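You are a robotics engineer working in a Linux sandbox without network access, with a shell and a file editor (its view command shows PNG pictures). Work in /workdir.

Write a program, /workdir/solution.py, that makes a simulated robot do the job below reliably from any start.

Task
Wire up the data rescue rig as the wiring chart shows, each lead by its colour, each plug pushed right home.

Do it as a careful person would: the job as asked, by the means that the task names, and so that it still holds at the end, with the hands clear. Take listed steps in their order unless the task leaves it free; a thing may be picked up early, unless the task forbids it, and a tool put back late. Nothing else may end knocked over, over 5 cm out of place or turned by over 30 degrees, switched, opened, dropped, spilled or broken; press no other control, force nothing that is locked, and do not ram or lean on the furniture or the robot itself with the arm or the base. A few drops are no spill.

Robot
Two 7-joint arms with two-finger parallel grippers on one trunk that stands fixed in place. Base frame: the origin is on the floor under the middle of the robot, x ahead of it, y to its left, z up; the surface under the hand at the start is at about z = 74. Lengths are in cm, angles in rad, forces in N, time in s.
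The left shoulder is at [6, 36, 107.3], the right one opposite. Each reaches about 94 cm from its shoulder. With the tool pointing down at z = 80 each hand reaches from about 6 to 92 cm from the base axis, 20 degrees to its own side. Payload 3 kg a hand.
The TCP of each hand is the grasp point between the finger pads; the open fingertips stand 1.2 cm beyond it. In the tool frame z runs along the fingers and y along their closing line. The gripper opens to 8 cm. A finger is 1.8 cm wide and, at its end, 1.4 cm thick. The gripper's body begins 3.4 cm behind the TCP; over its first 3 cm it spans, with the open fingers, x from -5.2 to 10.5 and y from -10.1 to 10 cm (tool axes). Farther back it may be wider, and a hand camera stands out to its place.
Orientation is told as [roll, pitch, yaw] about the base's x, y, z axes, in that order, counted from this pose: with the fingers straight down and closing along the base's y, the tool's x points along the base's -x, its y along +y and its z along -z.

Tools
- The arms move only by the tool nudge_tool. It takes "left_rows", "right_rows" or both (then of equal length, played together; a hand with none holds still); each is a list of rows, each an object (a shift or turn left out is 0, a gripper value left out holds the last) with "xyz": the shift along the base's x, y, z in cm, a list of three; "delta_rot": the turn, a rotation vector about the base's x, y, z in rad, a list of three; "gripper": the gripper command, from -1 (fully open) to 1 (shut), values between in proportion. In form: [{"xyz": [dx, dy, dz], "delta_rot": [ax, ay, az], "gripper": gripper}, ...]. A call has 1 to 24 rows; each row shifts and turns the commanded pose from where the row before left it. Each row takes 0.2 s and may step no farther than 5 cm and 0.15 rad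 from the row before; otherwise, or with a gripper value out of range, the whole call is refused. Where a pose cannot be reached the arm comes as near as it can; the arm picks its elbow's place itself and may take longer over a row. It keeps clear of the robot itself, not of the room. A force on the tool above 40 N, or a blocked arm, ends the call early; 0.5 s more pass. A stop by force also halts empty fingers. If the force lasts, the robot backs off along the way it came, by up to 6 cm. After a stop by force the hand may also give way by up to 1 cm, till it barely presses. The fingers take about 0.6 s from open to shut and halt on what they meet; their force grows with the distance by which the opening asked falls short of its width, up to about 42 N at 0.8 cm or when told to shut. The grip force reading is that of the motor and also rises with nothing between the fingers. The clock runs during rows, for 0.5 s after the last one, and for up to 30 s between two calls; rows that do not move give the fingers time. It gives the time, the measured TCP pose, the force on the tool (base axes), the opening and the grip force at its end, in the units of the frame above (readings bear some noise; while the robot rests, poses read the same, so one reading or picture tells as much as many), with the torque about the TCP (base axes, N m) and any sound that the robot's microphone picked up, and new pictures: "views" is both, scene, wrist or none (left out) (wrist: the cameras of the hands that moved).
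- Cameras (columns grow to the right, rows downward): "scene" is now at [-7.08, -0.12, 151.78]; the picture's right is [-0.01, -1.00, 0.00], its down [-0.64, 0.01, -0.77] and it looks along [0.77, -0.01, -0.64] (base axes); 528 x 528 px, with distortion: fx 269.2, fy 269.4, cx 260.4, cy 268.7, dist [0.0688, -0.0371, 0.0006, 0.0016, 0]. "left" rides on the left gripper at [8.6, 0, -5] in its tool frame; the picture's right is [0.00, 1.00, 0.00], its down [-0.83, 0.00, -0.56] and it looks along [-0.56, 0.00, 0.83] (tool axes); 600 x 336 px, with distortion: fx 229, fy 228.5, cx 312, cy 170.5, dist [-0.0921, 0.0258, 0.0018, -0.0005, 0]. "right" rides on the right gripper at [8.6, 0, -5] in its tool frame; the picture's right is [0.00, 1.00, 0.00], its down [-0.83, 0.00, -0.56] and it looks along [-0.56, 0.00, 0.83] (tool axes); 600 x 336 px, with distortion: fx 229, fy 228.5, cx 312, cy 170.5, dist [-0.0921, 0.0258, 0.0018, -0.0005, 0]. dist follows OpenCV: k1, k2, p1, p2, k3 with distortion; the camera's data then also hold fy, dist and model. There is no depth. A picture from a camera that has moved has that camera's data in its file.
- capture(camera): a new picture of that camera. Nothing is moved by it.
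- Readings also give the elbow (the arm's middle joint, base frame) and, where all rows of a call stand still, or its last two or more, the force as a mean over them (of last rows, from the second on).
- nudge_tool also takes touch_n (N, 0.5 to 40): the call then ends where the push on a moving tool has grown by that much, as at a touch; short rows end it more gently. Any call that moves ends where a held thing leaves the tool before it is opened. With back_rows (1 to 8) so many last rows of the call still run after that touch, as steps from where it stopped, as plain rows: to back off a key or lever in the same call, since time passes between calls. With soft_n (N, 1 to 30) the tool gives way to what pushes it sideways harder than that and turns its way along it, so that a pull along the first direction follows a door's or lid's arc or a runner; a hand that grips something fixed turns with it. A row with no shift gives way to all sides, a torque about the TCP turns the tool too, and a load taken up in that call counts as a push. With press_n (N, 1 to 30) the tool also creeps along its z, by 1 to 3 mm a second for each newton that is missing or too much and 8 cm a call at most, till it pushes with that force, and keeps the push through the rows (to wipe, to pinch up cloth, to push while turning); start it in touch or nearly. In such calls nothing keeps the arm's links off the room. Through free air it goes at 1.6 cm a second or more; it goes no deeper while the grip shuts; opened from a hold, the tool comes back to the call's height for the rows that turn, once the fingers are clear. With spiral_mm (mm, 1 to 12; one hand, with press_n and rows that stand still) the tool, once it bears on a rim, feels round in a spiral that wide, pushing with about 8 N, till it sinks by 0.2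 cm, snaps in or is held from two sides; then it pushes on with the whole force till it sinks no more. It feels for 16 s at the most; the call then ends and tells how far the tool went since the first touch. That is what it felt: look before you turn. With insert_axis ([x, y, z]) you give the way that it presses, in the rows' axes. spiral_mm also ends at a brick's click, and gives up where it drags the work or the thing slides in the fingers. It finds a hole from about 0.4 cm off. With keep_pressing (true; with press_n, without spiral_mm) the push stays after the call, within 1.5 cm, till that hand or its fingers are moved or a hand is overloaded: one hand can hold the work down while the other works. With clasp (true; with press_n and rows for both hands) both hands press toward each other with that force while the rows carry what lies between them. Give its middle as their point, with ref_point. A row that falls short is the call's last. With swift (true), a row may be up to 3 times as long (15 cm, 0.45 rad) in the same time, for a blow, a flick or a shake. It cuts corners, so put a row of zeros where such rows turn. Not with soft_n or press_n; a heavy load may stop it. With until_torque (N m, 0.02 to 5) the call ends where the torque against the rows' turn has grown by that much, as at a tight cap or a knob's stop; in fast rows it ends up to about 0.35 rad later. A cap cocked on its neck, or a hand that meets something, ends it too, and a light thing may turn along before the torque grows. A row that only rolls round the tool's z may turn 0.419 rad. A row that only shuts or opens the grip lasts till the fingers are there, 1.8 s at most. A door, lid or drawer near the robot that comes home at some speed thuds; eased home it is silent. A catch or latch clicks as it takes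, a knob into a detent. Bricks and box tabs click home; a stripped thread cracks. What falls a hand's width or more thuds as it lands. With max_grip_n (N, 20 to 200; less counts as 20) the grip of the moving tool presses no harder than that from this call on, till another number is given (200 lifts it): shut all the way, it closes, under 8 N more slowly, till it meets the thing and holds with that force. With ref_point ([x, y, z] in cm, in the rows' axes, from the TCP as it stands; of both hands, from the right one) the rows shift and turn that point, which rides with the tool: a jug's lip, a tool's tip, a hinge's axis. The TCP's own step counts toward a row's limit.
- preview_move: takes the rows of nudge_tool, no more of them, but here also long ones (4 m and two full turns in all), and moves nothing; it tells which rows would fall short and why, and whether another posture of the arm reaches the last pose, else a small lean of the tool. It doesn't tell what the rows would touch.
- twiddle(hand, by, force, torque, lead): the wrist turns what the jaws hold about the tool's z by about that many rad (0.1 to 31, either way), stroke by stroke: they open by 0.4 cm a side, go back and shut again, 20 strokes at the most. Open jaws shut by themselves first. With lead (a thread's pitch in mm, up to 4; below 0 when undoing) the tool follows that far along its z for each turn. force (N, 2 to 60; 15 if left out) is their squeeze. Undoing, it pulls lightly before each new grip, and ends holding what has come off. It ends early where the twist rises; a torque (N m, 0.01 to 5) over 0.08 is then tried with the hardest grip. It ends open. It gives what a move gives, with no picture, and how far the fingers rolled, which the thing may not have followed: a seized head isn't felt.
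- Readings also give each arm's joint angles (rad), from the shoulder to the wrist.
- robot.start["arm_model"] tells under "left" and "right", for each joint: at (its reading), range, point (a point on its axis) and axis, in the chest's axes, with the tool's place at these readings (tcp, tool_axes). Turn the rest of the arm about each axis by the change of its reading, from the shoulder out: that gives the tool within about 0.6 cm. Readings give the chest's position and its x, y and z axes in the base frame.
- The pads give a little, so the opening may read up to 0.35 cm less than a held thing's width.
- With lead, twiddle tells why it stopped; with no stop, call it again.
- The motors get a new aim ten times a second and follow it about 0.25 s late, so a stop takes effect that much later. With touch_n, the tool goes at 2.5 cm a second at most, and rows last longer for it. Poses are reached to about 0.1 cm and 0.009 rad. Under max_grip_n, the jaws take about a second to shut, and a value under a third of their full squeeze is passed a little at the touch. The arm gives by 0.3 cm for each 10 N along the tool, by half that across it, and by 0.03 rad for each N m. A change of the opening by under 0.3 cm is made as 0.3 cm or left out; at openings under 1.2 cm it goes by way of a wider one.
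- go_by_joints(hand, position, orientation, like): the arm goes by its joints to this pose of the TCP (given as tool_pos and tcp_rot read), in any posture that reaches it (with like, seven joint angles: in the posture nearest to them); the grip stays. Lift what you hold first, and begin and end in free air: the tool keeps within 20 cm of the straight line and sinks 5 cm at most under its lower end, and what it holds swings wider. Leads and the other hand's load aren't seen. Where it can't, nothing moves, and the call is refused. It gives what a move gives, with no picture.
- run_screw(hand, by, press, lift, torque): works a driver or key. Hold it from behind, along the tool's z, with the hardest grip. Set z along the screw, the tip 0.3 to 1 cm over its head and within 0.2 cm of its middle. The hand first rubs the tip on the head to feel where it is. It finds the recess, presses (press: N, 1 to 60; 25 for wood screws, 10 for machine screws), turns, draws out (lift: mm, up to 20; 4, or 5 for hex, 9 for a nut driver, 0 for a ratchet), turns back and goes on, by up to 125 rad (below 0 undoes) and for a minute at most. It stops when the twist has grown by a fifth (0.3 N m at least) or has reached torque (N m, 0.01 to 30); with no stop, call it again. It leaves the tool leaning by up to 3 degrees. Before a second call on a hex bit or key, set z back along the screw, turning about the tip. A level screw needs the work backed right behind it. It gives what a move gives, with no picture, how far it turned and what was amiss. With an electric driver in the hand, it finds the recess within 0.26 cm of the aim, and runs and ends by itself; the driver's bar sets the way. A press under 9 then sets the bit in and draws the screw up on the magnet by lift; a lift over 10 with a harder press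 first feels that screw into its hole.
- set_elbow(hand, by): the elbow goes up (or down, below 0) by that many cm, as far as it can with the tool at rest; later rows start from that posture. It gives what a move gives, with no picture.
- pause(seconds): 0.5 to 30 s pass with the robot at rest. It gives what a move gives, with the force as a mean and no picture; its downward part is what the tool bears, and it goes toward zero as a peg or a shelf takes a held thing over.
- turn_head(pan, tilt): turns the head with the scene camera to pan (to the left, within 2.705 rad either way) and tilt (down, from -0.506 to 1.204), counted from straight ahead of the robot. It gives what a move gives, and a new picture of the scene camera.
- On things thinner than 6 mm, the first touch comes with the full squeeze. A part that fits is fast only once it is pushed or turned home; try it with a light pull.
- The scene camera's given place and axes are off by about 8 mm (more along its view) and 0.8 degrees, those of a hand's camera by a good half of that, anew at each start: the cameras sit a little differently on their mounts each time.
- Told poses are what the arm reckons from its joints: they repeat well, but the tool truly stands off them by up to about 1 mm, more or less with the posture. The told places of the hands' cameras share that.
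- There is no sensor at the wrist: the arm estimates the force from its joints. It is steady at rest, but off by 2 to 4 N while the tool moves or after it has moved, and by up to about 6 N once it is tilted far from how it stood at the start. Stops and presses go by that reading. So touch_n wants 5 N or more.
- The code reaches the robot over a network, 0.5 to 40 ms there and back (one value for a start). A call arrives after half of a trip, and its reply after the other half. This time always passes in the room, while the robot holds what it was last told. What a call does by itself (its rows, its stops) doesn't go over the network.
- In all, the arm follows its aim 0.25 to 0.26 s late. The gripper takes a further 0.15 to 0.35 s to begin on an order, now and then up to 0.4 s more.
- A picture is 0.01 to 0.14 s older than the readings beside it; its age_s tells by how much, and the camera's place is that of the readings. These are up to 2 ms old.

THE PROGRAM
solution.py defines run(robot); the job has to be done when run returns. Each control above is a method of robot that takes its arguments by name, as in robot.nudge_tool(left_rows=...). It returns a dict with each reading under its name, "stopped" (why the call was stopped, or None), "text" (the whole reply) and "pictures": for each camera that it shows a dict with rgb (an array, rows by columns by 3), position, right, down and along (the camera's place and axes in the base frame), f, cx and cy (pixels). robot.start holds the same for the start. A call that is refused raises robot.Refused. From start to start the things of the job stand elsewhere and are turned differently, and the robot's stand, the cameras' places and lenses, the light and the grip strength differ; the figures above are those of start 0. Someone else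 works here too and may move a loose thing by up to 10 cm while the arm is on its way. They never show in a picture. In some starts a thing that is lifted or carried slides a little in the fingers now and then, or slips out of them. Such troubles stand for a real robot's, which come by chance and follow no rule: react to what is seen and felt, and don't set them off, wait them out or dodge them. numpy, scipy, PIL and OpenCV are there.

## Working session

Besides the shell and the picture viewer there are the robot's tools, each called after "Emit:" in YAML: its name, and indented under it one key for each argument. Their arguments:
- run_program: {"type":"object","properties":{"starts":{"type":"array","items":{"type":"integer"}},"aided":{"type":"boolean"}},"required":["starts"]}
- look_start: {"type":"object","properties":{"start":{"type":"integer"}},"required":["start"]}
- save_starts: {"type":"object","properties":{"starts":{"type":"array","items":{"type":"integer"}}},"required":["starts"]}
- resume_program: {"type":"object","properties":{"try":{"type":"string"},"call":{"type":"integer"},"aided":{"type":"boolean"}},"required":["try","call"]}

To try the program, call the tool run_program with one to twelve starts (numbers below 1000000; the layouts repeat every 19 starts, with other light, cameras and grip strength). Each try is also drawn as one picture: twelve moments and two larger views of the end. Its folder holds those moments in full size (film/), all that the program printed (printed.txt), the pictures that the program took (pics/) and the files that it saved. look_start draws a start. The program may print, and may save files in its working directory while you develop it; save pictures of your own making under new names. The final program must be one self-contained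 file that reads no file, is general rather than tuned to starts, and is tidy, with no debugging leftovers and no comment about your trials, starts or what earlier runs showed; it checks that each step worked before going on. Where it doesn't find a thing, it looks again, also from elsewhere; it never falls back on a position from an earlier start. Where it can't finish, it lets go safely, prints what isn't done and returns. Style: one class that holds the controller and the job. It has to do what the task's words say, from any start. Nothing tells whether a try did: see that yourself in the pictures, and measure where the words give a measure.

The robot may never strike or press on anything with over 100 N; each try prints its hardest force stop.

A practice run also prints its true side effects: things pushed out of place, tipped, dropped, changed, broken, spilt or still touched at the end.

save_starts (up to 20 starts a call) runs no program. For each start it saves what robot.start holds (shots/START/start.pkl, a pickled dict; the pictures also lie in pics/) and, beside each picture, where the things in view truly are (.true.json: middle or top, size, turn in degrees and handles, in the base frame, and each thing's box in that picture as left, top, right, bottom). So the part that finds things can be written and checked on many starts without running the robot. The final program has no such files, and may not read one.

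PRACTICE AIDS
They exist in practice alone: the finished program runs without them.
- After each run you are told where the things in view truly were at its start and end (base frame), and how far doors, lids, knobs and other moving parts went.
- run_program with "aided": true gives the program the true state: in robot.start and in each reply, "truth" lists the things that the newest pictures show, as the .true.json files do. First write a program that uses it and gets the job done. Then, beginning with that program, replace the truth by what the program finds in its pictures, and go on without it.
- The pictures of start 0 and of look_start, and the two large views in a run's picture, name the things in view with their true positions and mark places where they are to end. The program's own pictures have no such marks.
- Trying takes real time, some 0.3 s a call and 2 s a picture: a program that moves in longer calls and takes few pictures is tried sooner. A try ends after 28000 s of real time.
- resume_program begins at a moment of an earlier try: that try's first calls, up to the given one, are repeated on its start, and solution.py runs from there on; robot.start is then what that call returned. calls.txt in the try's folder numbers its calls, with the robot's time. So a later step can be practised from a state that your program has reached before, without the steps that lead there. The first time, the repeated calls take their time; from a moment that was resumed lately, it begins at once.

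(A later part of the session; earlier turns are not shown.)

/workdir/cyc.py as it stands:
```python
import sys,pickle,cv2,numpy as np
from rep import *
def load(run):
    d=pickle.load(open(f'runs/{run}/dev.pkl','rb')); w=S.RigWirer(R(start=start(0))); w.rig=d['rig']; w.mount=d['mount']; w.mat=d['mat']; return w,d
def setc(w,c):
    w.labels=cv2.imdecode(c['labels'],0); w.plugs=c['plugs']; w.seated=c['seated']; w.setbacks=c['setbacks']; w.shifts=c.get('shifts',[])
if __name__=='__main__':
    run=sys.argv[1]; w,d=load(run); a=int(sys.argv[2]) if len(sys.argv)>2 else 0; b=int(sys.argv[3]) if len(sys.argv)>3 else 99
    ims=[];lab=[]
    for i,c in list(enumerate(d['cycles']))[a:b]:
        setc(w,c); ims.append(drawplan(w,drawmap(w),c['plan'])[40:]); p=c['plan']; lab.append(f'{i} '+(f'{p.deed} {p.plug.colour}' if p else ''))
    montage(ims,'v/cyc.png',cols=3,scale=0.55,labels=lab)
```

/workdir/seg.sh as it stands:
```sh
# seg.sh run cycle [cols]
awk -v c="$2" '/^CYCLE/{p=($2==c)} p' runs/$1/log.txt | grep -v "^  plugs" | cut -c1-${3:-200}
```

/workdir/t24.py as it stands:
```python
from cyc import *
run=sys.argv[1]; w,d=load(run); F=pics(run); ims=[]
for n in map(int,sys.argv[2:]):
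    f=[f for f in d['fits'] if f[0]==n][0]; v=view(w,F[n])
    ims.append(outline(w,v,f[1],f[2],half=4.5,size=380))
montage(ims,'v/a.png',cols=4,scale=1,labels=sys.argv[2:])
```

Emit:
run_program:
  starts: [94,66,67,68,69,70,71,72,73,74]

```text
start 94: the program ran to its end; ended at 792 s after 504 calls; force stops 0; side effects: none; picture: runs/016_start94/film.png
truly, at the start (base frame, cm): red lead middle [54.3, 17.2, 74.3]; red plug middle [55.7, 38.3, 74.6], turned 8.0 degrees; red plug middle [42.7, 1.0, 74.6], turned 118.0 degrees; yellow lead middle [60.8, 8.6, 74.3]; yellow plug middle [61.0, 34.1, 74.6], turned 1.0 degrees; yellow plug middle [62.0, -16.8, 74.6], turned -172.0 degrees; blue lead middle [49.2, 4.2, 74.2]; blue plug middle [54.9, 25.5, 74.5], turned -15.0 degrees; blue plug middle [43.7, -17.1, 74.5], turned 165.0 degrees; green lead middle [58.5, -5.8, 74.3]; green plug middle [54.3, 16.0, 74.7], turned 11.0 degrees; green plug middle [61.0, -27.8, 74.6], turned -179.0 degrees; lithium cell middle [56.5, -49.7, 75.3], turned -90.0 degrees; lithium cell middle [61.7, -49.7, 75.3], turned 90.0 degrees; lithium cell middle [66.9, -49.7, 75.3], turned -90.0 degrees; wiring chart middle [87.3, 9.9, 87.3], turned -92.0 degrees
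truly, at the end (base frame, cm): red lead middle [52.3, 24.6, 75.4]; red plug middle [62.2, 35.3, 77.2], turned -90.0 degrees; red plug middle [62.2, 17.7, 77.2], turned -90.0 degrees; yellow lead middle [50.8, 16.7, 75.1]; yellow plug middle [62.2, 27.7, 77.2], turned -90.0 degrees; yellow plug middle [62.2, 2.2, 77.1], turned -90.0 degrees; blue lead middle [52.3, 6.1, 75.4]; blue plug middle [62.2, 11.3, 77.2], turned -90.0 degrees; blue plug middle [62.2, -2.6, 77.2], turned -90.0 degrees; green lead middle [50.9, -18.3, 75.5]; green plug middle [62.4, -12.2, 77.2], turned -90.0 degrees; green plug middle [62.4, -21.1, 77.2], turned -90.0 degrees; soft brush middle [50.0, 61.3, 79.9], turned -90.0 degrees; screen cleaner middle [53.3, 54.7, 79.6], turned -90.0 degrees; swab tube middle [56.6, 61.3, 79.7], turned -90.0 degrees; cleaning pen middle [59.9, 54.7, 80.3], turned -90.0 degrees
Trying again: the right hand did not get down to its place
All eight plugs are home.
 0:g-b. 1:r-b 2:g-b. 3:r-g 4:r-g 5:d-g. 6:c-g! 7:c-g 8:g-g. 9:r-y 10:c-y 11:d-y. 12:r-y 13:B-r 14:d-r. 15:c-y 16:g-y. 17:g-r. p0.03 p-0.06 p-0.02 p-0.01 p-0.01 p-0.04 p0.05 p0.01

start 66: the program ran to its end; ended at 1778 s after 1059 calls; force stops 1, the hardest at 40 N; side effects: none; picture: runs/016_start66/film.png
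truly, at the start (base frame, cm): red lead middle [50.9, 6.2, 74.5]; red plug middle [57.8, 27.1, 74.6], turned -15.0 degrees; red plug middle [46.3, -15.1, 74.6], turned 180.0 degrees; yellow lead middle [45.3, -1.9, 74.3]; yellow plug middle [46.5, 23.6, 74.6], turned -3.0 degrees; yellow plug middle [44.1, -27.4, 74.6], turned 177.0 degrees; blue lead middle [47.2, -14.4, 74.3]; blue plug middle [37.6, 2.7, 72.3], turned 66.0 degrees; blue plug middle [47.0, -35.5, 74.5], turned 167.0 degrees; green lead middle [58.8, -16.5, 74.3]; green plug middle [60.6, 5.7, 74.6], turned -5.0 degrees; green plug middle [57.0, -38.6, 74.6], turned 175.0 degrees; lithium cell middle [56.5, -64.7, 75.3], turned -90.0 degrees; lithium cell middle [61.7, -64.7, 75.3], turned 90.0 degrees; lithium cell middle [66.9, -64.7, 75.3], turned -90.0 degrees; lithium cell middle [56.5, -74.3, 75.3], turned 90.0 degrees
truly, at the end (base frame, cm): red lead middle [51.2, 11.3, 75.5]; red plug middle [62.2, 20.3, 77.2], turned -90.0 degrees; red plug middle [62.2, 2.7, 77.2], turned -90.0 degrees; yellow lead middle [50.3, 0.4, 75.4]; yellow plug middle [62.2, 12.7, 77.2], turned -90.0 degrees; yellow plug middle [62.2, -12.8, 77.2], turned -90.0 degrees; blue lead middle [53.1, -13.9, 75.9]; blue plug middle [62.2, -17.6, 77.3], turned -90.0 degrees; blue plug middle [62.2, -3.7, 77.2], turned -90.0 degrees; green lead middle [50.9, -33.3, 75.5]; green plug middle [62.4, -27.2, 77.2], turned -90.0 degrees; green plug middle [62.4, -36.1, 77.2], turned -90.0 degrees; soft brush middle [50.0, 46.3, 79.9], turned -90.0 degrees; swab tube middle [56.6, 46.3, 79.7], turned -90.0 degrees; screen cleaner middle [53.3, 39.7, 79.6], turned -90.0 degrees; lithium cell middle [56.5, -64.7, 75.3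], turned -90.0 degrees
Trying again: the blue plug has slipped
Trying again: the blue plug has slipped
Trying again: the blue plug has slipped
Trying again: the blue plug has slipped
Trying again: the blue plug has slipped
Trying again: the blue plug has slipped
Trying again: the blue lead is not in the fingers
Trying again: the blue plug has slipped
Trying again: the blue plug has slipped
Trying again: the blue lead is not in the fingers
Trying again: the blue plug has slipped
Trying again: the blue plug has slipped
Trying again: the blue plug has slipped
Trying again: the blue plug has slipped
Trying again: the blue plug has slipped
Trying again: the blue plug has slipped
Trying again: the left hand did not get down to its place
Trying again: the blue lead is not in the fingers
All eight plugs are home.
 0:c-b 1:g-r. 2:g-y. 3:g-b. 4:g-y. 5:r-r 6:c-r 7:g-r. 8:r-b 9:c-b 10:g-b! 11:g-b! 12:r-g 13:d-g. 14:g-b! 15:c-g 16:g-g. 17:g-b! 18:g-b! 19:g-b! 20:c-b! 21:B-b 22:g-b! 23:B-b 24:g-b! 25:B-b 26:c-b! 27:B-b 28:g-b! 29:B-b 30:B-b 31:g-b! 32:g-b! 33:B-b 34:B-b 35:B-b 36:g-b! 37:B-b 38:B-b 39:B-b 40:g-b! 41:B-b 42:B-b 43:B-b 44:g-b! 45:B-b 46:B-b 47:B-b 48:c-b! 49:c-b! 50:B-b 51:g-b. p0.03 p-0.01 p0.03 p0.01 p0.07 p0.03 p0.03 p0.04

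start 67: the program ran to its end; ended at 649 s after 426 calls; force stops 0; side effects: none; picture: runs/016_start67/film.png
truly, at the start (base frame, cm): red lead middle [48.0, 17.3, 74.3]; red plug middle [51.8, 39.0, 74.6], turned -10.0 degrees; red plug middle [44.2, -4.4, 74.6], turned 170.0 degrees; yellow lead middle [52.8, -4.4, 74.3]; yellow plug middle [50.5, 21.0, 74.6], turned 5.0 degrees; yellow plug middle [54.9, -29.9, 74.6], turned -177.0 degrees; blue lead middle [55.5, -1.5, 74.4]; blue plug middle [56.0, 20.3, 74.5], turned 0.0 degrees; blue plug middle [52.6, -23.1, 74.6], turned 172.0 degrees; green lead middle [55.8, -11.9, 74.4]; green plug middle [58.2, 8.7, 74.6], turned 17.0 degrees; green plug middle [47.5, -32.0, 74.6], turned 163.0 degrees; cleaning pen middle [59.9, 49.7, 80.3], turned -90.0 degrees; screen cleaner middle [53.3, 49.7, 79.6], turned -90.0 degrees; swab tube middle [56.6, 56.3, 79.7], turned -90.0 degrees; soft brush middle [50.0, 56.3, 79.9], turned -90.0 degrees
truly, at the end (base frame, cm): red lead middle [51.2, 21.8, 75.6]; red plug middle [62.2, 30.3, 77.2], turned -90.0 degrees; red plug middle [62.2, 12.7, 77.2], turned -90.0 degrees; yellow lead middle [50.6, 10.5, 75.4]; yellow plug middle [62.2, 22.7, 77.2], turned -90.0 degrees; yellow plug middle [62.2, -2.8, 77.2], turned -90.0 degrees; blue lead middle [51.1, -1.6, 75.5]; blue plug middle [62.2, 6.3, 77.2], turned -90.0 degrees; blue plug middle [62.2, -7.6, 77.2], turned -90.0 degrees; green lead middle [50.8, -21.5, 75.5]; green plug middle [62.4, -17.2, 77.2], turned -90.0 degrees; green plug middle [62.4, -26.1, 77.2], turned -90.0 degrees; soft brush middle [50.0, 56.3, 79.9], turned -90.0 degrees; screen cleaner middle [53.3, 49.7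, 79.6], turned -90.0 degrees; swab tube middle [56.6, 56.3, 79.7], turned -90.0 degrees; cleaning pen middle [59.9, 49.7, 80.3], turned -90.0 degrees
All eight plugs are home.
 0:g-r. 1:d-y. 2:c-r 3:g-r. 4:d-g. 5:c-y 6:g-g. 7:g-y. 8:r-b 9:c-b 10:d-b. 11:g-b. p-0.02 p0.02 p-0.03 p0.06 p-0.02 p-0.02 p0.00 p-0.04

start 68: the program ran to its end; ended at 677 s after 454 calls; force stops 0; side effects: none; picture: runs/016_start68/film.png
truly, at the start (base frame, cm): red lead middle [48.4, -1.6, 74.3]; red plug middle [47.8, 20.4, 74.6], turned 2.0 degrees; red plug middle [48.9, -23.6, 74.6], turned -178.0 degrees; yellow lead middle [52.2, 8.0, 74.3]; yellow plug middle [52.3, 33.6, 74.6], turned 0.0 degrees; yellow plug middle [52.3, -17.5, 74.6], turned -180.0 degrees; blue lead middle [61.1, -3.6, 74.2]; blue plug middle [63.4, 18.3, 74.5], turned -6.0 degrees; blue plug middle [58.9, -25.5, 74.5], turned 174.0 degrees; green lead middle [64.2, -15.3, 74.3]; green plug middle [63.2, 6.9, 74.6], turned 2.0 degrees; green plug middle [65.2, -37.5, 74.6], turned -178.0 degrees; cleaning pen middle [64.9, 49.7, 80.3], turned -90.0 degrees; screen cleaner middle [58.3, 49.7, 79.6], turned -90.0 degrees; wiring chart middle [92.4, 9.0, 87.3], turned -97.0 degrees; soft brush middle [55.0, 56.3, 79.9], turned -90.0 degrees
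truly, at the end (base frame, cm): red lead middle [56.3, 22.1, 75.5]; red plug middle [67.2, 30.3, 77.2], turned -90.0 degrees; red plug middle [67.2, 12.7, 77.2], turned -90.0 degrees; yellow lead middle [55.3, 9.6, 75.3]; yellow plug middle [67.2, 22.7, 77.2], turned -90.0 degrees; yellow plug middle [67.2, -2.8, 77.1], turned -90.0 degrees; blue lead middle [56.1, -1.8, 75.6]; blue plug middle [67.2, 6.3, 77.2], turned -90.0 degrees; blue plug middle [67.2, -7.6, 77.2], turned -90.0 degrees; green lead middle [55.9, -23.3, 75.5]; green plug middle [67.4, -17.2, 77.2], turned -90.0 degrees; green plug middle [67.4, -26.1, 77.2], turned -90.0 degrees; soft brush middle [55.0, 56.3, 79.9], turned -90.0 degrees; screen cleaner middle [58.3, 49.7, 79.6], turned -90.0 degrees; swab tube middle [61.6, 56.3, 79.7], turned -90.0 degrees; cleaning pen middle [64.9, 49.7, 80.3], turned -90.0 degrees
Trying again: the green plug has slipped
Trying again: the green plug stood on its edge
All eight plugs are home.
 0:g-r. 1:g-r. 2:d-y. 3:g-yx. 4:r-b 5:d-b. 6:c-b 7:g-b. 8:B-g 9:d-g! 10:d-g. 11:g-g! 12:g-g. p0.06 p0.04 p0.02 p0.12 p-0.01 p0.08 p0.02 p-0.02

start 69: the program ran to its end; ended at 643 s after 433 calls; force stops 0; side effects: none; picture: runs/016_start69/film.png
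truly, at the start (base frame, cm): red lead middle [53.7, 27.1, 74.4]; red plug middle [56.3, 48.9, 74.6], turned -2.0 degrees; red plug middle [47.2, 6.4, 74.6], turned 156.0 degrees; yellow lead middle [54.4, 19.9, 74.3]; yellow plug middle [48.9, 44.8, 74.6], turned 13.0 degrees; yellow plug middle [59.7, -5.0, 74.6], turned -176.0 degrees; blue lead middle [57.0, 10.4, 74.4]; blue plug middle [56.9, 32.0, 74.5], turned 12.0 degrees; blue plug middle [54.4, -11.3, 74.5], turned 176.0 degrees; green lead middle [55.3, 4.6, 74.4]; green plug middle [59.6, 25.8, 74.6], turned -3.0 degrees; green plug middle [50.4, -16.4, 74.6], turned -177.0 degrees; wiring chart middle [85.1, -0.7, 87.3], turned -88.0 degrees; lithium cell middle [61.7, -44.7, 75.3], turned 90.0 degrees; lithium cell middle [56.5, -44.7, 75.3], turned -90.0 degrees; lithium cell middle [66.9, -44.7, 75.3], turned -90.0 degrees
truly, at the end (base frame, cm): red lead middle [51.3, 32.5, 75.4]; red plug middle [62.2, 40.3, 77.2], turned -90.0 degrees; red plug middle [62.2, 22.7, 77.2], turned -90.0 degrees; yellow lead middle [51.0, 20.3, 75.5]; yellow plug middle [62.2, 32.7, 77.2], turned -90.0 degrees; yellow plug middle [62.2, 7.2, 77.1], turned -90.0 degrees; blue lead middle [51.0, 9.5, 75.6]; blue plug middle [62.2, 16.3, 77.2], turned -90.0 degrees; blue plug middle [62.2, 2.4, 77.2], turned -90.0 degrees; green lead middle [50.8, -12.3, 75.4]; green plug middle [62.4, -7.2, 77.2], turned -90.0 degrees; green plug middle [62.4, -16.1, 77.2], turned -90.0 degrees; soft brush middle [50.0, 66.3, 79.9], turned -90.0 degrees; screen cleaner middle [53.3, 59.7, 79.6], turned -90.0 degrees; swab tube middle [56.6, 66.3, 79.7], turned -90.0 degrees; cleaning pen middle [59.9, 59.7, 80.3], turned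 -90.0 degrees
All eight plugs are home.
 0:d-g. 1:r-g 2:g-g. 3:r-y 4:g-y. 5:r-b 6:g-y. 7:d-b. 8:g-b. 9:c-r 10:d-r. 11:g-r. p-0.04 p0.00 p0.04 p-0.03 p0.05 p0.01 p0.01 p-0.05

start 70: the program ran to its end; ended at 808 s after 520 calls; force stops 1, the hardest at 40 N; side effects: none; picture: runs/016_start70/film.png
truly, at the start (base frame, cm): red lead middle [56.2, -1.8, 74.3]; red plug middle [61.2, 19.6, 74.6], turned -12.0 degrees; red plug middle [51.8, -23.4, 74.6], turned 168.0 degrees; yellow lead middle [65.3, 2.9, 74.3]; yellow plug middle [66.3, 28.4, 74.6], turned -2.0 degrees; yellow plug middle [64.5, -22.6, 74.6], turned 178.0 degrees; blue lead middle [55.8, -24.3, 74.2]; blue plug middle [57.5, -2.3, 74.5], turned -6.0 degrees; blue plug middle [54.6, -46.2, 74.5], turned 177.0 degrees; green lead middle [61.6, -13.3, 74.3]; green plug middle [61.0, 8.9, 74.6], turned 2.0 degrees; green plug middle [62.2, -35.5, 74.6], turned -178.0 degrees; screen cleaner middle [58.3, 39.7, 79.6], turned -90.0 degrees; cleaning pen middle [64.9, 39.7, 80.3], turned -90.0 degrees; soft brush middle [55.0, 46.3, 79.9], turned -90.0 degrees; swab tube middle [61.6, 46.3, 79.7], turned -90.0 degrees
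truly, at the end (base frame, cm): red lead middle [56.2, 11.6, 75.5]; red plug middle [67.2, 20.3, 77.2], turned -90.0 degrees; red plug middle [67.2, 2.7, 77.2], turned -89.0 degrees; yellow lead middle [56.0, -2.7, 75.4]; yellow plug middle [67.2, 12.7, 77.2], turned -102.0 degrees; yellow plug middle [67.2, -12.8, 77.2], turned -90.0 degrees; blue lead middle [56.0, -10.4, 75.6]; blue plug middle [67.2, -3.7, 77.2], turned -90.0 degrees; blue plug middle [67.2, -17.6, 77.2], turned -90.0 degrees; green lead middle [55.9, -30.9, 75.5]; green plug middle [67.4, -27.1, 77.2], turned -90.0 degrees; green plug middle [67.4, -36.1, 77.2], turned -90.0 degrees; soft brush middle [55.0, 46.3, 79.9], turned -90.0 degrees; swab tube middle [61.6, 46.3, 79.7], turned -90.0 degrees; screen cleaner middle [58.3, 39.7, 79.6], turned -90.0 degrees; lithium cell middle [61.5, -64.7, 75.3], turned -90.0 degrees
Trying again: the right hand did not get down to its place
Trying again: the right hand did not get down to its place
Trying again: stopped in row 12 (right hand): the force on the tool passed its limit at 40 N (the readings are from after the stop); the commanded pose is now the measured one
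Trying again: the left hand fell short
All eight plugs are home.
 0:r-g 1:g-g. 2:r-r 3:g-r. 4:r-g 5:c-g! 6:c-g! 7:g-r. 8:g-b! 9:c-g 10:g-g. 11:r-y 12:d-y. 13:r-y 14:g-y. 15:B-b 16:d-b. 17:c-b 18:g-b.! p0.01 p0.05 p0.01 p-0.01 p-0.05 p-0.01 p0.04 p0.02

start 71: the program ran to its end; ended at 650 s after 440 calls; force stops 0; side effects: none; picture: runs/016_start71/film.png
truly, at the start (base frame, cm): red lead middle [48.2, 15.4, 74.3]; red plug middle [46.1, 37.4, 74.6], turned 6.0 degrees; red plug middle [50.5, -6.5, 74.6], turned -171.0 degrees; yellow lead middle [51.0, -4.2, 74.3]; yellow plug middle [50.6, 21.3, 74.6], turned 0.0 degrees; yellow plug middle [51.0, -29.7, 74.6], turned -179.0 degrees; blue lead middle [55.4, -2.3, 74.2]; blue plug middle [56.6, 19.7, 74.5], turned -3.0 degrees; blue plug middle [54.3, -24.3, 74.5], turned 177.0 degrees; green lead middle [59.5, -14.0, 74.3]; green plug middle [58.3, 8.2, 74.6], turned 3.0 degrees; green plug middle [60.8, -36.2, 74.6], turned -177.0 degrees; wiring chart middle [87.9, 6.7, 87.3], turned -84.0 degrees; cleaning pen middle [59.9, 49.7, 80.3], turned -90.0 degrees; screen cleaner middle [53.3, 49.7, 79.6], turned -90.0 degrees; swab tube middle [56.6, 56.3, 79.7], turned -90.0 degrees
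truly, at the end (base frame, cm): red lead middle [51.2, 21.7, 75.5]; red plug middle [62.2, 30.3, 77.2], turned -90.0 degrees; red plug middle [62.2, 12.7, 77.2], turned -90.0 degrees; yellow lead middle [51.0, 8.0, 75.5]; yellow plug middle [62.2, 22.7, 77.2], turned -79.0 degrees; yellow plug middle [62.2, -2.8, 77.2], turned -90.0 degrees; blue lead middle [51.1, -1.8, 75.5]; blue plug middle [62.2, 6.3, 77.2], turned -90.0 degrees; blue plug middle [62.2, -7.6, 77.2], turned -90.0 degrees; green lead middle [50.9, -23.0, 75.5]; green plug middle [62.4, -17.2, 77.2], turned -90.0 degrees; green plug middle [62.4, -26.1, 77.2], turned -90.0 degrees; soft brush middle [50.0, 56.3, 79.9], turned -90.0 degrees; screen cleaner middle [53.3, 49.7, 79.6], turned -90.0 degrees; swab tube middle [56.6, 56.3, 79.7], turned -90.0 degrees; cleaning pen middle [59.9, 49.7, 80.3], turned -90.0 degrees
Trying again: the green plug stood on its edge
All eight plugs are home.
 0:g-r. 1:g-r. 2:g-y. 3:g-y. 4:r-b 5:d-b. 6:c-b 7:g-b. 8:r-g 9:c-g 10:d-g. 11:g-g! 12:g-g. p0.03 p0.02 p-0.04 p0.00 p0.00 p-0.03 p-0.04 p0.01

start 72: the program ran to its end; ended at 655 s after 440 calls; force stops 0; side effects: none; picture: runs/016_start72/film.png
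truly, at the start (base frame, cm): red lead middle [45.2, 12.2, 74.3]; red plug middle [44.7, 34.2, 74.6], turned 1.0 degrees; red plug middle [45.6, -9.8, 74.6], turned -179.0 degrees; yellow lead middle [55.5, -7.0, 74.5]; yellow plug middle [49.4, 16.6, 74.6], turned -3.0 degrees; yellow plug middle [59.0, -31.1, 74.6], turned 168.0 degrees; blue lead middle [55.4, 0.5, 74.2]; blue plug middle [56.6, 22.5, 74.5], turned -3.0 degrees; blue plug middle [54.6, -21.4, 74.5], turned -179.0 degrees; green lead middle [61.0, -21.2, 74.3]; green plug middle [57.4, 0.7, 74.6], turned 6.0 degrees; green plug middle [65.6, -42.9, 74.6], turned -167.0 degrees; cleaning pen middle [59.9, 49.7, 80.3], turned -90.0 degrees; screen cleaner middle [53.3, 49.7, 79.6], turned -90.0 degrees; air blower middle [63.2, 56.3, 80.5], turned -90.0 degrees; wiring chart middle [86.8, -4.7, 87.3], turned -86.0 degrees
truly, at the end (base frame, cm): red lead middle [51.2, 21.5, 75.6]; red plug middle [62.2, 30.3, 77.2], turned -90.0 degrees; red plug middle [62.2, 12.7, 77.2], turned -90.0 degrees; yellow lead middle [50.3, 9.6, 75.3]; yellow plug middle [62.2, 22.7, 77.2], turned -90.0 degrees; yellow plug middle [62.2, -2.8, 77.2], turned -90.0 degrees; blue lead middle [51.0, -1.6, 75.5]; blue plug middle [62.2, 6.3, 77.2], turned -90.0 degrees; blue plug middle [62.2, -7.6, 77.2], turned -90.0 degrees; green lead middle [51.0, -23.3, 75.5]; green plug middle [62.4, -17.2, 77.2], turned -90.0 degrees; green plug middle [62.4, -26.1, 77.2], turned -90.0 degrees; soft brush middle [50.0, 56.3, 79.9], turned -90.0 degrees; screen cleaner middle [53.3, 49.7, 79.6], turned -90.0 degrees; swab tube middle [56.6, 56.3, 79.7], turned -90.0 degrees; cleaning pen middle [59.9, 49.7, 80.3], turned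 -90.0 degrees
Trying again: the green plug stood on its edge
All eight plugs are home.
 0:g-r. 1:g-r. 2:g-y. 3:r-y 4:c-y 5:g-y. 6:d-b. 7:g-b. 8:r-g 9:c-g 10:d-g. 11:g-g! 12:g-g. p0.06 p0.01 p-0.04 p0.08 p-0.01 p0.04 p0.02 p-0.01

start 73: the program ran to its end; ended at 670 s after 442 calls; force stops 0; side effects: none; picture: runs/016_start73/film.png
truly, at the start (base frame, cm): red lead middle [48.3, 25.8, 74.3]; red plug middle [45.8, 47.7, 74.6], turned 7.0 degrees; red plug middle [50.8, 3.9, 74.6], turned -172.0 degrees; yellow lead middle [51.9, 17.0, 74.3]; yellow plug middle [56.2, 42.1, 74.6], turned -10.0 degrees; yellow plug middle [47.6, -8.2, 74.6], turned 170.0 degrees; blue lead middle [60.0, 9.5, 74.2]; blue plug middle [60.1, 31.5, 74.5], turned 0.0 degrees; blue plug middle [60.0, -12.5, 74.5], turned 180.0 degrees; green lead middle [56.7, 0.5, 74.3]; green plug middle [62.2, 22.0, 74.7], turned -15.0 degrees; green plug middle [52.5, -21.3, 74.6], turned 170.0 degrees; cleaning pen middle [59.9, 59.7, 80.3], turned -90.0 degrees; screen cleaner middle [53.3, 59.7, 79.6], turned -90.0 degrees; swab tube middle [56.6, 66.3, 79.7], turned -90.0 degrees; soft brush middle [50.0, 66.3, 79.9], turned -90.0 degrees
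truly, at the end (base frame, cm): red lead middle [51.2, 32.1, 75.5]; red plug middle [62.2, 40.3, 77.2], turned -90.0 degrees; red plug middle [62.2, 22.7, 77.2], turned -90.0 degrees; yellow lead middle [50.8, 18.9, 75.6]; yellow plug middle [62.2, 32.7, 77.2], turned -133.0 degrees; yellow plug middle [62.2, 7.2, 77.2], turned -90.0 degrees; blue lead middle [51.1, 8.2, 75.5]; blue plug middle [62.2, 16.3, 77.2], turned -90.0 degrees; blue plug middle [62.2, 2.4, 77.2], turned -90.0 degrees; green lead middle [51.2, -13.7, 75.5]; green plug middle [62.4, -7.2, 77.2], turned -90.0 degrees; green plug middle [62.4, -16.1, 77.2], turned -90.0 degrees; soft brush middle [50.0, 66.3, 79.9], turned -90.0 degrees; screen cleaner middle [53.3, 59.7, 79.6], turned -90.0 degrees; swab tube middle [56.6, 66.3, 79.7], turned -90.0 degrees; cleaning pen middle [59.9, 59.7, 80.3], turned -90.0 degrees
All eight plugs are home.
 0:g-y. 1:r-y 2:g-y. 3:d-r. 4:g-r. 5:B-g 6:d-g. 7:c-g 8:r-b 9:d-b. 10:g-g. 11:c-b 12:g-b. p0.03 p0.05 p-0.04 p0.02 p-0.08 p0.02 p-0.01 p0.04

start 74: the program ran to its end; ended at 702 s after 491 calls; force stops 0; side effects: none; picture: runs/016_start74/film.png
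truly, at the start (base frame, cm): red lead middle [46.0, 13.0, 74.3]; red plug middle [46.4, 35.0, 74.6], turned -1.0 degrees; red plug middle [45.6, -9.0, 74.6], turned 179.0 degrees; yellow lead middle [55.7, 15.3, 74.3]; yellow plug middle [61.2, 40.2, 74.6], turned -12.0 degrees; yellow plug middle [50.3, -9.7, 74.6], turned 168.0 degrees; blue lead middle [49.9, -2.0, 74.2]; blue plug middle [54.3, 19.6, 74.5], turned -11.0 degrees; blue plug middle [45.6, -23.5, 74.5], turned 169.0 degrees; green lead middle [60.8, -5.6, 74.3]; green plug middle [61.1, 16.6, 74.6], turned -1.0 degrees; green plug middle [60.4, -27.8, 74.6], turned 179.0 degrees; cleaning pen middle [59.9, 49.7, 80.3], turned -90.0 degrees; screen cleaner middle [53.3, 49.7, 79.6], turned -90.0 degrees; wiring chart middle [88.8, 5.5, 87.3], turned -87.0 degrees; swab tube middle [56.6, 56.3, 79.7], turned -90.0 degrees
truly, at the end (base frame, cm): red lead middle [51.2, 22.1, 75.5]; red plug middle [62.2, 30.3, 77.2], turned -90.0 degrees; red plug middle [62.2, 12.7, 77.2], turned -90.0 degrees; yellow lead middle [54.8, 14.1, 75.7]; yellow plug middle [62.2, 22.7, 77.2], turned -90.0 degrees; yellow plug middle [62.2, -2.8, 77.2], turned 105.0 degrees; blue lead middle [51.1, -1.5, 75.6]; blue plug middle [62.2, 6.3, 77.2], turned -90.0 degrees; blue plug middle [62.2, -7.6, 77.2], turned -90.0 degrees; green lead middle [51.0, -23.3, 75.5]; green plug middle [62.4, -17.2, 77.2], turned -90.0 degrees; green plug middle [62.4, -26.1, 77.2], turned -90.0 degrees; soft brush middle [50.0, 56.3, 79.9], turned -90.0 degrees; screen cleaner middle [53.3, 49.7, 79.6], turned -90.0 degrees; swab tube middle [56.6, 56.3, 79.7], turned -90.0 degrees; cleaning pen middle [59.9, 49.7, 80.3], turned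 -90.0 degrees
Trying again: the yellow plug is no longer where it was
Trying again: the yellow plug is no longer where it was
Trying again: the green plug stood on its edge
All eight plugs are home.
 0:g-y. 1:g-y! 2:g-r. 3:g-r. 4:g-y! 5:B-y 6:g-y. 7:d-b. 8:g-bxx. 9:r-g 10:d-g. 11:g-g! A-0.02 A0.00 12:g-g. p0.04 p0.03 p-0.04 p0.03 p0.00 p0.04 p0.03 p-0.03
```

```bash
cd /workdir; python cyc.py 016_start66 8 26; bash seg.sh 016_start66 10 150; grep "fit pic" runs/016_start66/log.txt | grep blue | awk '{print $3}' | uniq | tr '\n' ' '
```

```text
CYCLE 10 t 395.4 pic 60 cpu 0.0 seats r-0.09/0.13 y-0.08/0.10 b-0.14/0.13 y-0.00/0.11 r-0.04/0.13
  PLAN grasp blue [-21.78 -15.86   0.5    0.     0.   -32.49] cost 0.0 {'socket': 'cloner SOURCE', 'hand': 'right', 'gap': 0.15, 'draw': None, 'covere
     399.9 left [-26.41  67.06  30.03  -0.11  -0.29  -0.27] lag [-0.14 -0.11 -0.03] F [ 0. -0.  1.] 7.99 [ 0.1 -0.6 -0.6  2.6 -0.4  1.1 -0.3]  
     402.3 right [-18.62 -17.32   9.    -0.06  10.08 -32.47] lag [-0.2  -0.42  0.  ] F [-1.  0.  2.] 2.74 [-0.6  0.2  0.8  2.6 -0.   0.5  0.8]  
   fit pic 64 blue guess [-21.78 -15.86   0.5    0.     0.   -32.49] -> [-21.37 -15.74   0.5    0.     0.   -49.1 ] 0.11
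     403.6 right [-21.4  -15.08   9.09   0.11  -6.19 -49.2 ] lag [-0.19 -0.4  -0.09] F [-2.  0.  0.] 2.74 [-0.3  0.1  0.6  2.8 -0.5  0.3  1.6]  
     404.7 right [-21.38 -15.04   4.05   0.    -6.02 -49.09] lag [-0.21 -0.44 -0.01] F [-1.  0.  2.] 2.74 [-0.2  0.3  0.3  2.7 -1.   0.2  2. ]  
     407.4 right [-21.58 -15.54   1.45   0.    -6.02 -49.09] lag [-0.22 -0.37 -0.02] F [-0. -1.  0.] 2.74 [ 0.   0.4  0.1  2.7 -1.1  0.1  2.1]  
     grip right 1.65 24.9  
     421.0 right [-6.35 -7.31  4.14  0.11 -6.02  0.13] lag [-0.25 -0.29  0.02] F [-2. -0.  2.] 1.65 [-0.1  0.6  0.4  2.2 -0.7  0.4  0.9]  
   fit pic 65 blue guess [-6.05 -7.3   3.18  0.11 -0.    0.14] -> [-6.05 -8.29  3.18  0.11 -0.    0.14] 0.62
   fit pic 65 blue guess [-6.05 -7.3   3.18  0.11 -0.    0.14] -> [-6.05 -7.84  3.63  0.11  6.77  0.14] 0.51
  TROUBLE the blue plug has slipped
     424.7 right [-13.29  -7.24   5.16   0.11  -6.02   0.13] lag [-0.21 -0.36  0.  ] F [-2. -1.  0.] 1.65 [-0.1  0.4  0.4  2.4 -0.8  0.3  1. ]  
     426.6 right [-13.26  -7.28   1.81   0.11  -6.02   0.13] lag [-0.24 -0.32 -0.02] F [-1. -1. -0.] 1.65 [-0.   0.5  0.3  2.4 -0.9  0.2  1.1]  
     grip right 2.87 0.1  
     429.4 right [-13.32  -7.25  15.99   0.23  -6.02   0.13] lag [-0.18 -0.35  0.01] F [-1.  0. -1.] 2.87 [-0.4  0.1  0.8  2.5 -0.2  0.5  0.6]  
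30 31 64 65 70 71 86 87 102 103 108 109 114 115 128 129 138 139 156 157 170 171 176 177 194 195 212 213 230 231 260 261 
```

View /workdir/v/cyc.png

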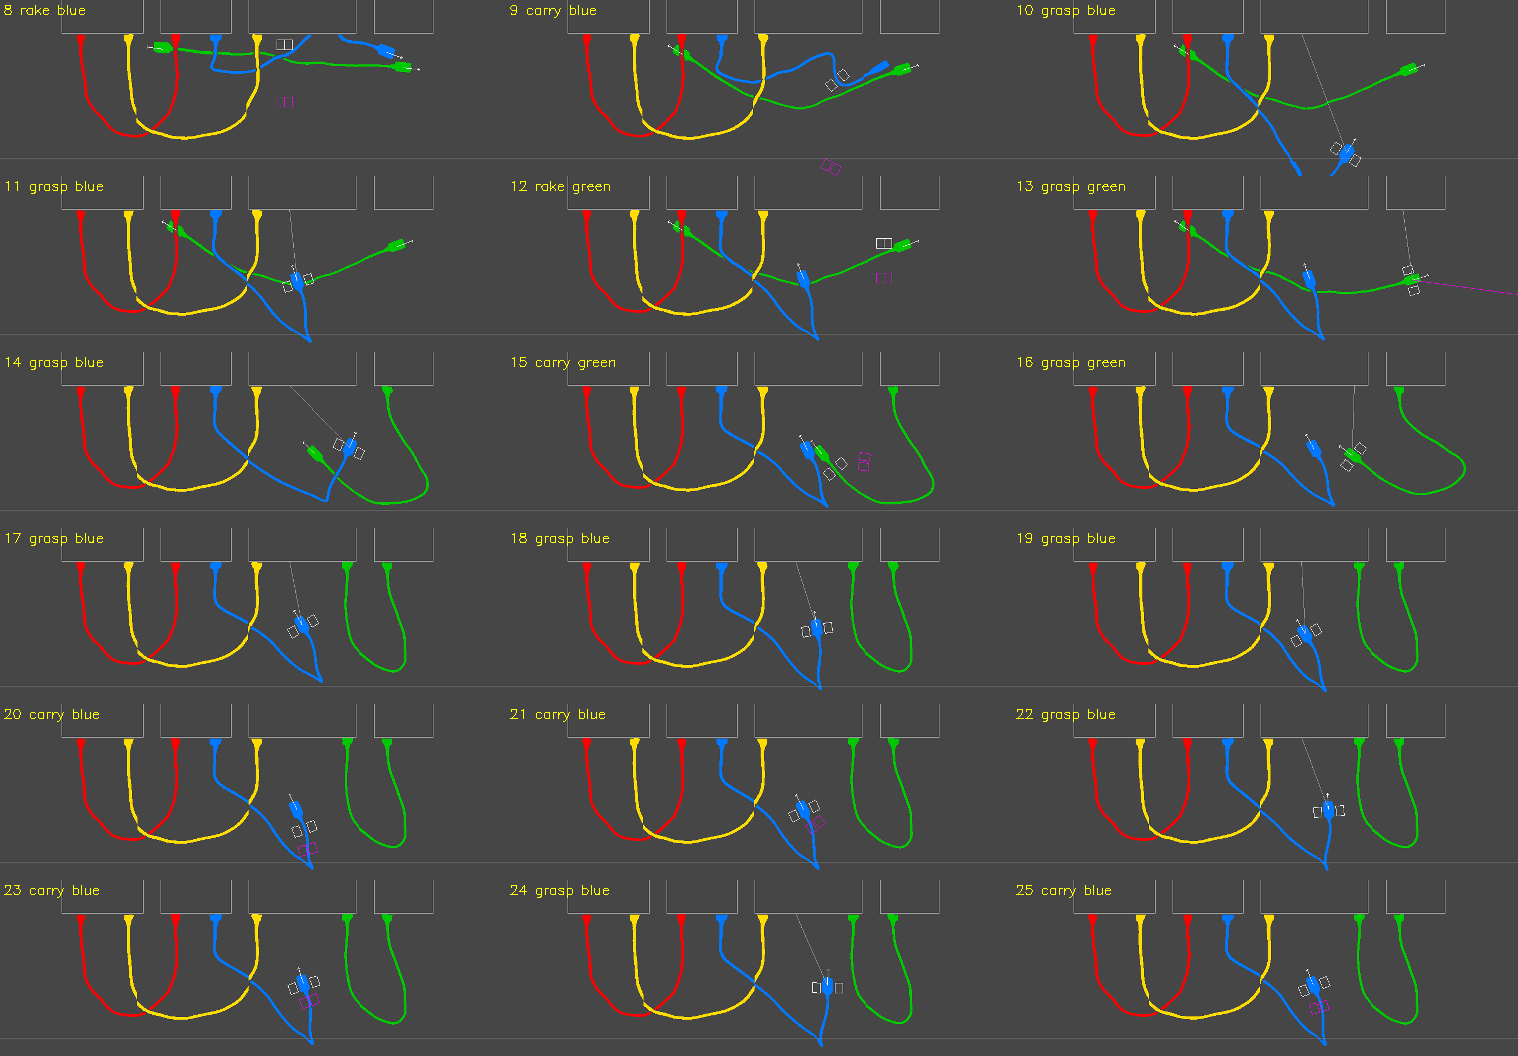

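```bash
cd /workdir; python t24.py 016_start66 31 64 65 70 71 86 87 103 109 115 129 261; grep "fit pic" runs/016_start66/log.txt | grep blue | cut -c1-140 | sed -n '4,22p;46,50p'; grep "grip" runs/016_start66/log.txt | tr -s ' ' | cut -c7- | tr '\n' '|' | cut -c1-1500
```

```text
   fit pic 64 blue guess [-21.78 -15.86   0.5    0.     0.   -32.49] -> [-21.37 -15.74   0.5    0.     0.   -49.1 ] 0.11
   fit pic 65 blue guess [-6.05 -7.3   3.18  0.11 -0.    0.14] -> [-6.05 -8.29  3.18  0.11 -0.    0.14] 0.62
   fit pic 65 blue guess [-6.05 -7.3   3.18  0.11 -0.    0.14] -> [-6.05 -7.84  3.63  0.11  6.77  0.14] 0.51
   fit pic 70 blue guess [-13.11  -9.08   0.5    0.     0.    18.7 ] -> [-13.04  -9.05   0.5    0.     0.    19.27] 0.12
   fit pic 71 blue guess [-6.06 -7.22  3.2   0.    0.23  0.3 ] -> [-6.06 -7.36  3.2   0.    0.23  0.3 ] 0.57
   fit pic 71 blue guess [-6.06 -7.22  3.2   0.    0.23  0.3 ] -> [ -6.06  -7.53   3.11   0.   -11.3    0.3 ] 0.61
   fit pic 86 blue guess [-11.34 -18.58   0.5    0.     0.   -23.71] -> [-11.2 -18.4   0.5   0.    0.  -31.3] 0.11
   fit pic 87 blue guess [-6.15 -7.69  3.17  0.11 -0.11 -0.09] -> [-6.15 -7.72  3.17  0.11 -0.11 -0.09] 0.52
   fit pic 87 blue guess [-6.15 -7.69  3.17  0.11 -0.11 -0.09] -> [-6.15 -7.92  3.27  0.11  1.04 -0.09] 0.51
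   fit pic 102 blue guess [-11.61  -9.95   0.5    0.     0.    29.3 ] -> [-11.59  -9.9    0.5    0.     0.    27.55] 0.11
   fit pic 103 blue guess [-6.27 -7.71  3.14  0.11  0.11  0.32] -> [-6.27 -8.49  3.14  0.11  0.11  0.32] 0.63
   fit pic 103 blue guess [-6.27 -7.71  3.14  0.11  0.11  0.32] -> [-6.27 -7.67  3.7   0.11 16.79  0.32] 0.4
   fit pic 108 blue guess [-12.16 -11.51   0.5    0.     0.     9.52] -> [-12.09 -11.45   0.5    0.     0.     6.26] 0.11
   fit pic 109 blue guess [-6.22 -7.64  3.09  0.34 -0.29  0.28] -> [-6.22 -8.95  3.09  0.34 -0.29  0.28] 0.6
   fit pic 109 blue guess [-6.22 -7.64  3.09  0.34 -0.29  0.28] -> [-6.22 -7.68  3.82  0.34 19.09  0.28] 0.53
   fit pic 114 blue guess [-13.23  -8.31   0.5    0.     0.    30.02] -> [-13.19  -8.29   0.5    0.     0.    31.12] 0.14
   fit pic 115 blue guess [-6.24 -7.62  3.11  0.06 -0.11  0.02] -> [-6.24 -9.01  3.11  0.06 -0.11  0.02] 0.59
   fit pic 115 blue guess [-6.24 -7.62  3.11  0.06 -0.11  0.02] -> [-6.24 -8.36  3.81  0.06 11.74  0.02] 0.52
   fit pic 128 blue guess [-13.21 -12.58   0.5    0.     0.     3.66] -> [-13.11 -12.43   0.5    0.     0.    -1.05] 0.13
   fit pic 260 blue guess [-12.27 -14.97   0.5    0.     0.   -25.68] -> [-12.19 -14.89   0.5    0.     0.   -29.  ] 0.14
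   fit pic 261 blue guess [-6.32 -7.42  3.13 -0.06 -0.11 -0.28] -> [-6.32 -7.35  3.13 -0.06 -0.11 -0.28] 0.33
   fit pic 261 blue guess [-6.32 -7.42  3.13 -0.06 -0.11 -0.28] -> [-6.32 -7.36  3.47 -0.06 13.03 -0.28] 0.15
right 0.3 25.0 |right 1.78 0.1 |left 1.12 24.8 |left 2.24 0.1 |left 1.12 25.5 |left 2.24 0.0 |right 1.62 24.9 |right 2.74 0.0 |right 1.12 25.4 |right 2.24 0.0 |left 0.26 25.4 |left 1.78 0.1 |left 1.16 25.4 |left 2.24 0.1 |right 0.3 25.1 |right 1.82 0.2 |right 1.65 24.9 |right 2.87 0.1 |right 1.65 25.1 |right 2.84 0.2 |right 1.42 25.1 |right 2.54 0.0 |right 1.65 25.4 |right 2.84 0.0 |right 0.3 24.9 |right 1.78 0.1 |right 1.42 24.9 |right 2.54 0.1 |right 1.68 25.1 |right 2.87 0.0 |right 1.65 24.8 |right 2.87 0.1 |right 1.68 25.2 |right 2.87 0.1 |right 0.0 17.2 |right 1.49 0.1 |right 1.65 25.5 |right 3.07 0.0 |right 1.65 25.2 |right 2.87 0.1 |right 1.65 25.0 |right 3.07 0.0 |right 1.68 25.2 |right 2.87 0.3 |right 1.68 24.7 |right 3.07 0.0 |right 0.0 19.5 |right 1.49 0.1 |right 1.65 24.9 |right 3.07 0.1 |right 1.68 24.8 |right 2.87 0.0 |right 1.78 25.0 |right 3.07 0.0 |right 1.65 24.5 |right 3.07 0.1 |right 1.68 24.7 |right 2.87 0.2 |right 1.78 24.9 |right 2.97 0.1 |right 1.65 24.8 |right 3.07 0.0 |right 1.65 25.3 |right 3.07 0.0 |right 1.65 25.0 |right 3.07 0.1 |right 1.68 25.2 |right 2.87 0.1 |right 1.65 24.8 |right 3.07 0.0 |right 1.68 25.0 |right 3.07 0.0 |right 1.65 25.0 |right 3.07 0.2 |right 1.65 24.3 |right 2.87 0.1 |right 1.68 24.4 |right 3.07 0.1 |right 1.65 25.4 |right 3.07 0.0 |right 1.65 25.0 |right 3.07 0.0 |right 1.65 24.5 |right 2.87 0.1 |right 1.72 25.2 |right 3.1 0.1 |right 1.65 25.4 |right 3.07 0.1 |right 1.65 25.0 |right 3.07 0.1 |right 0.0 19.3 |right 1.49 0.
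```

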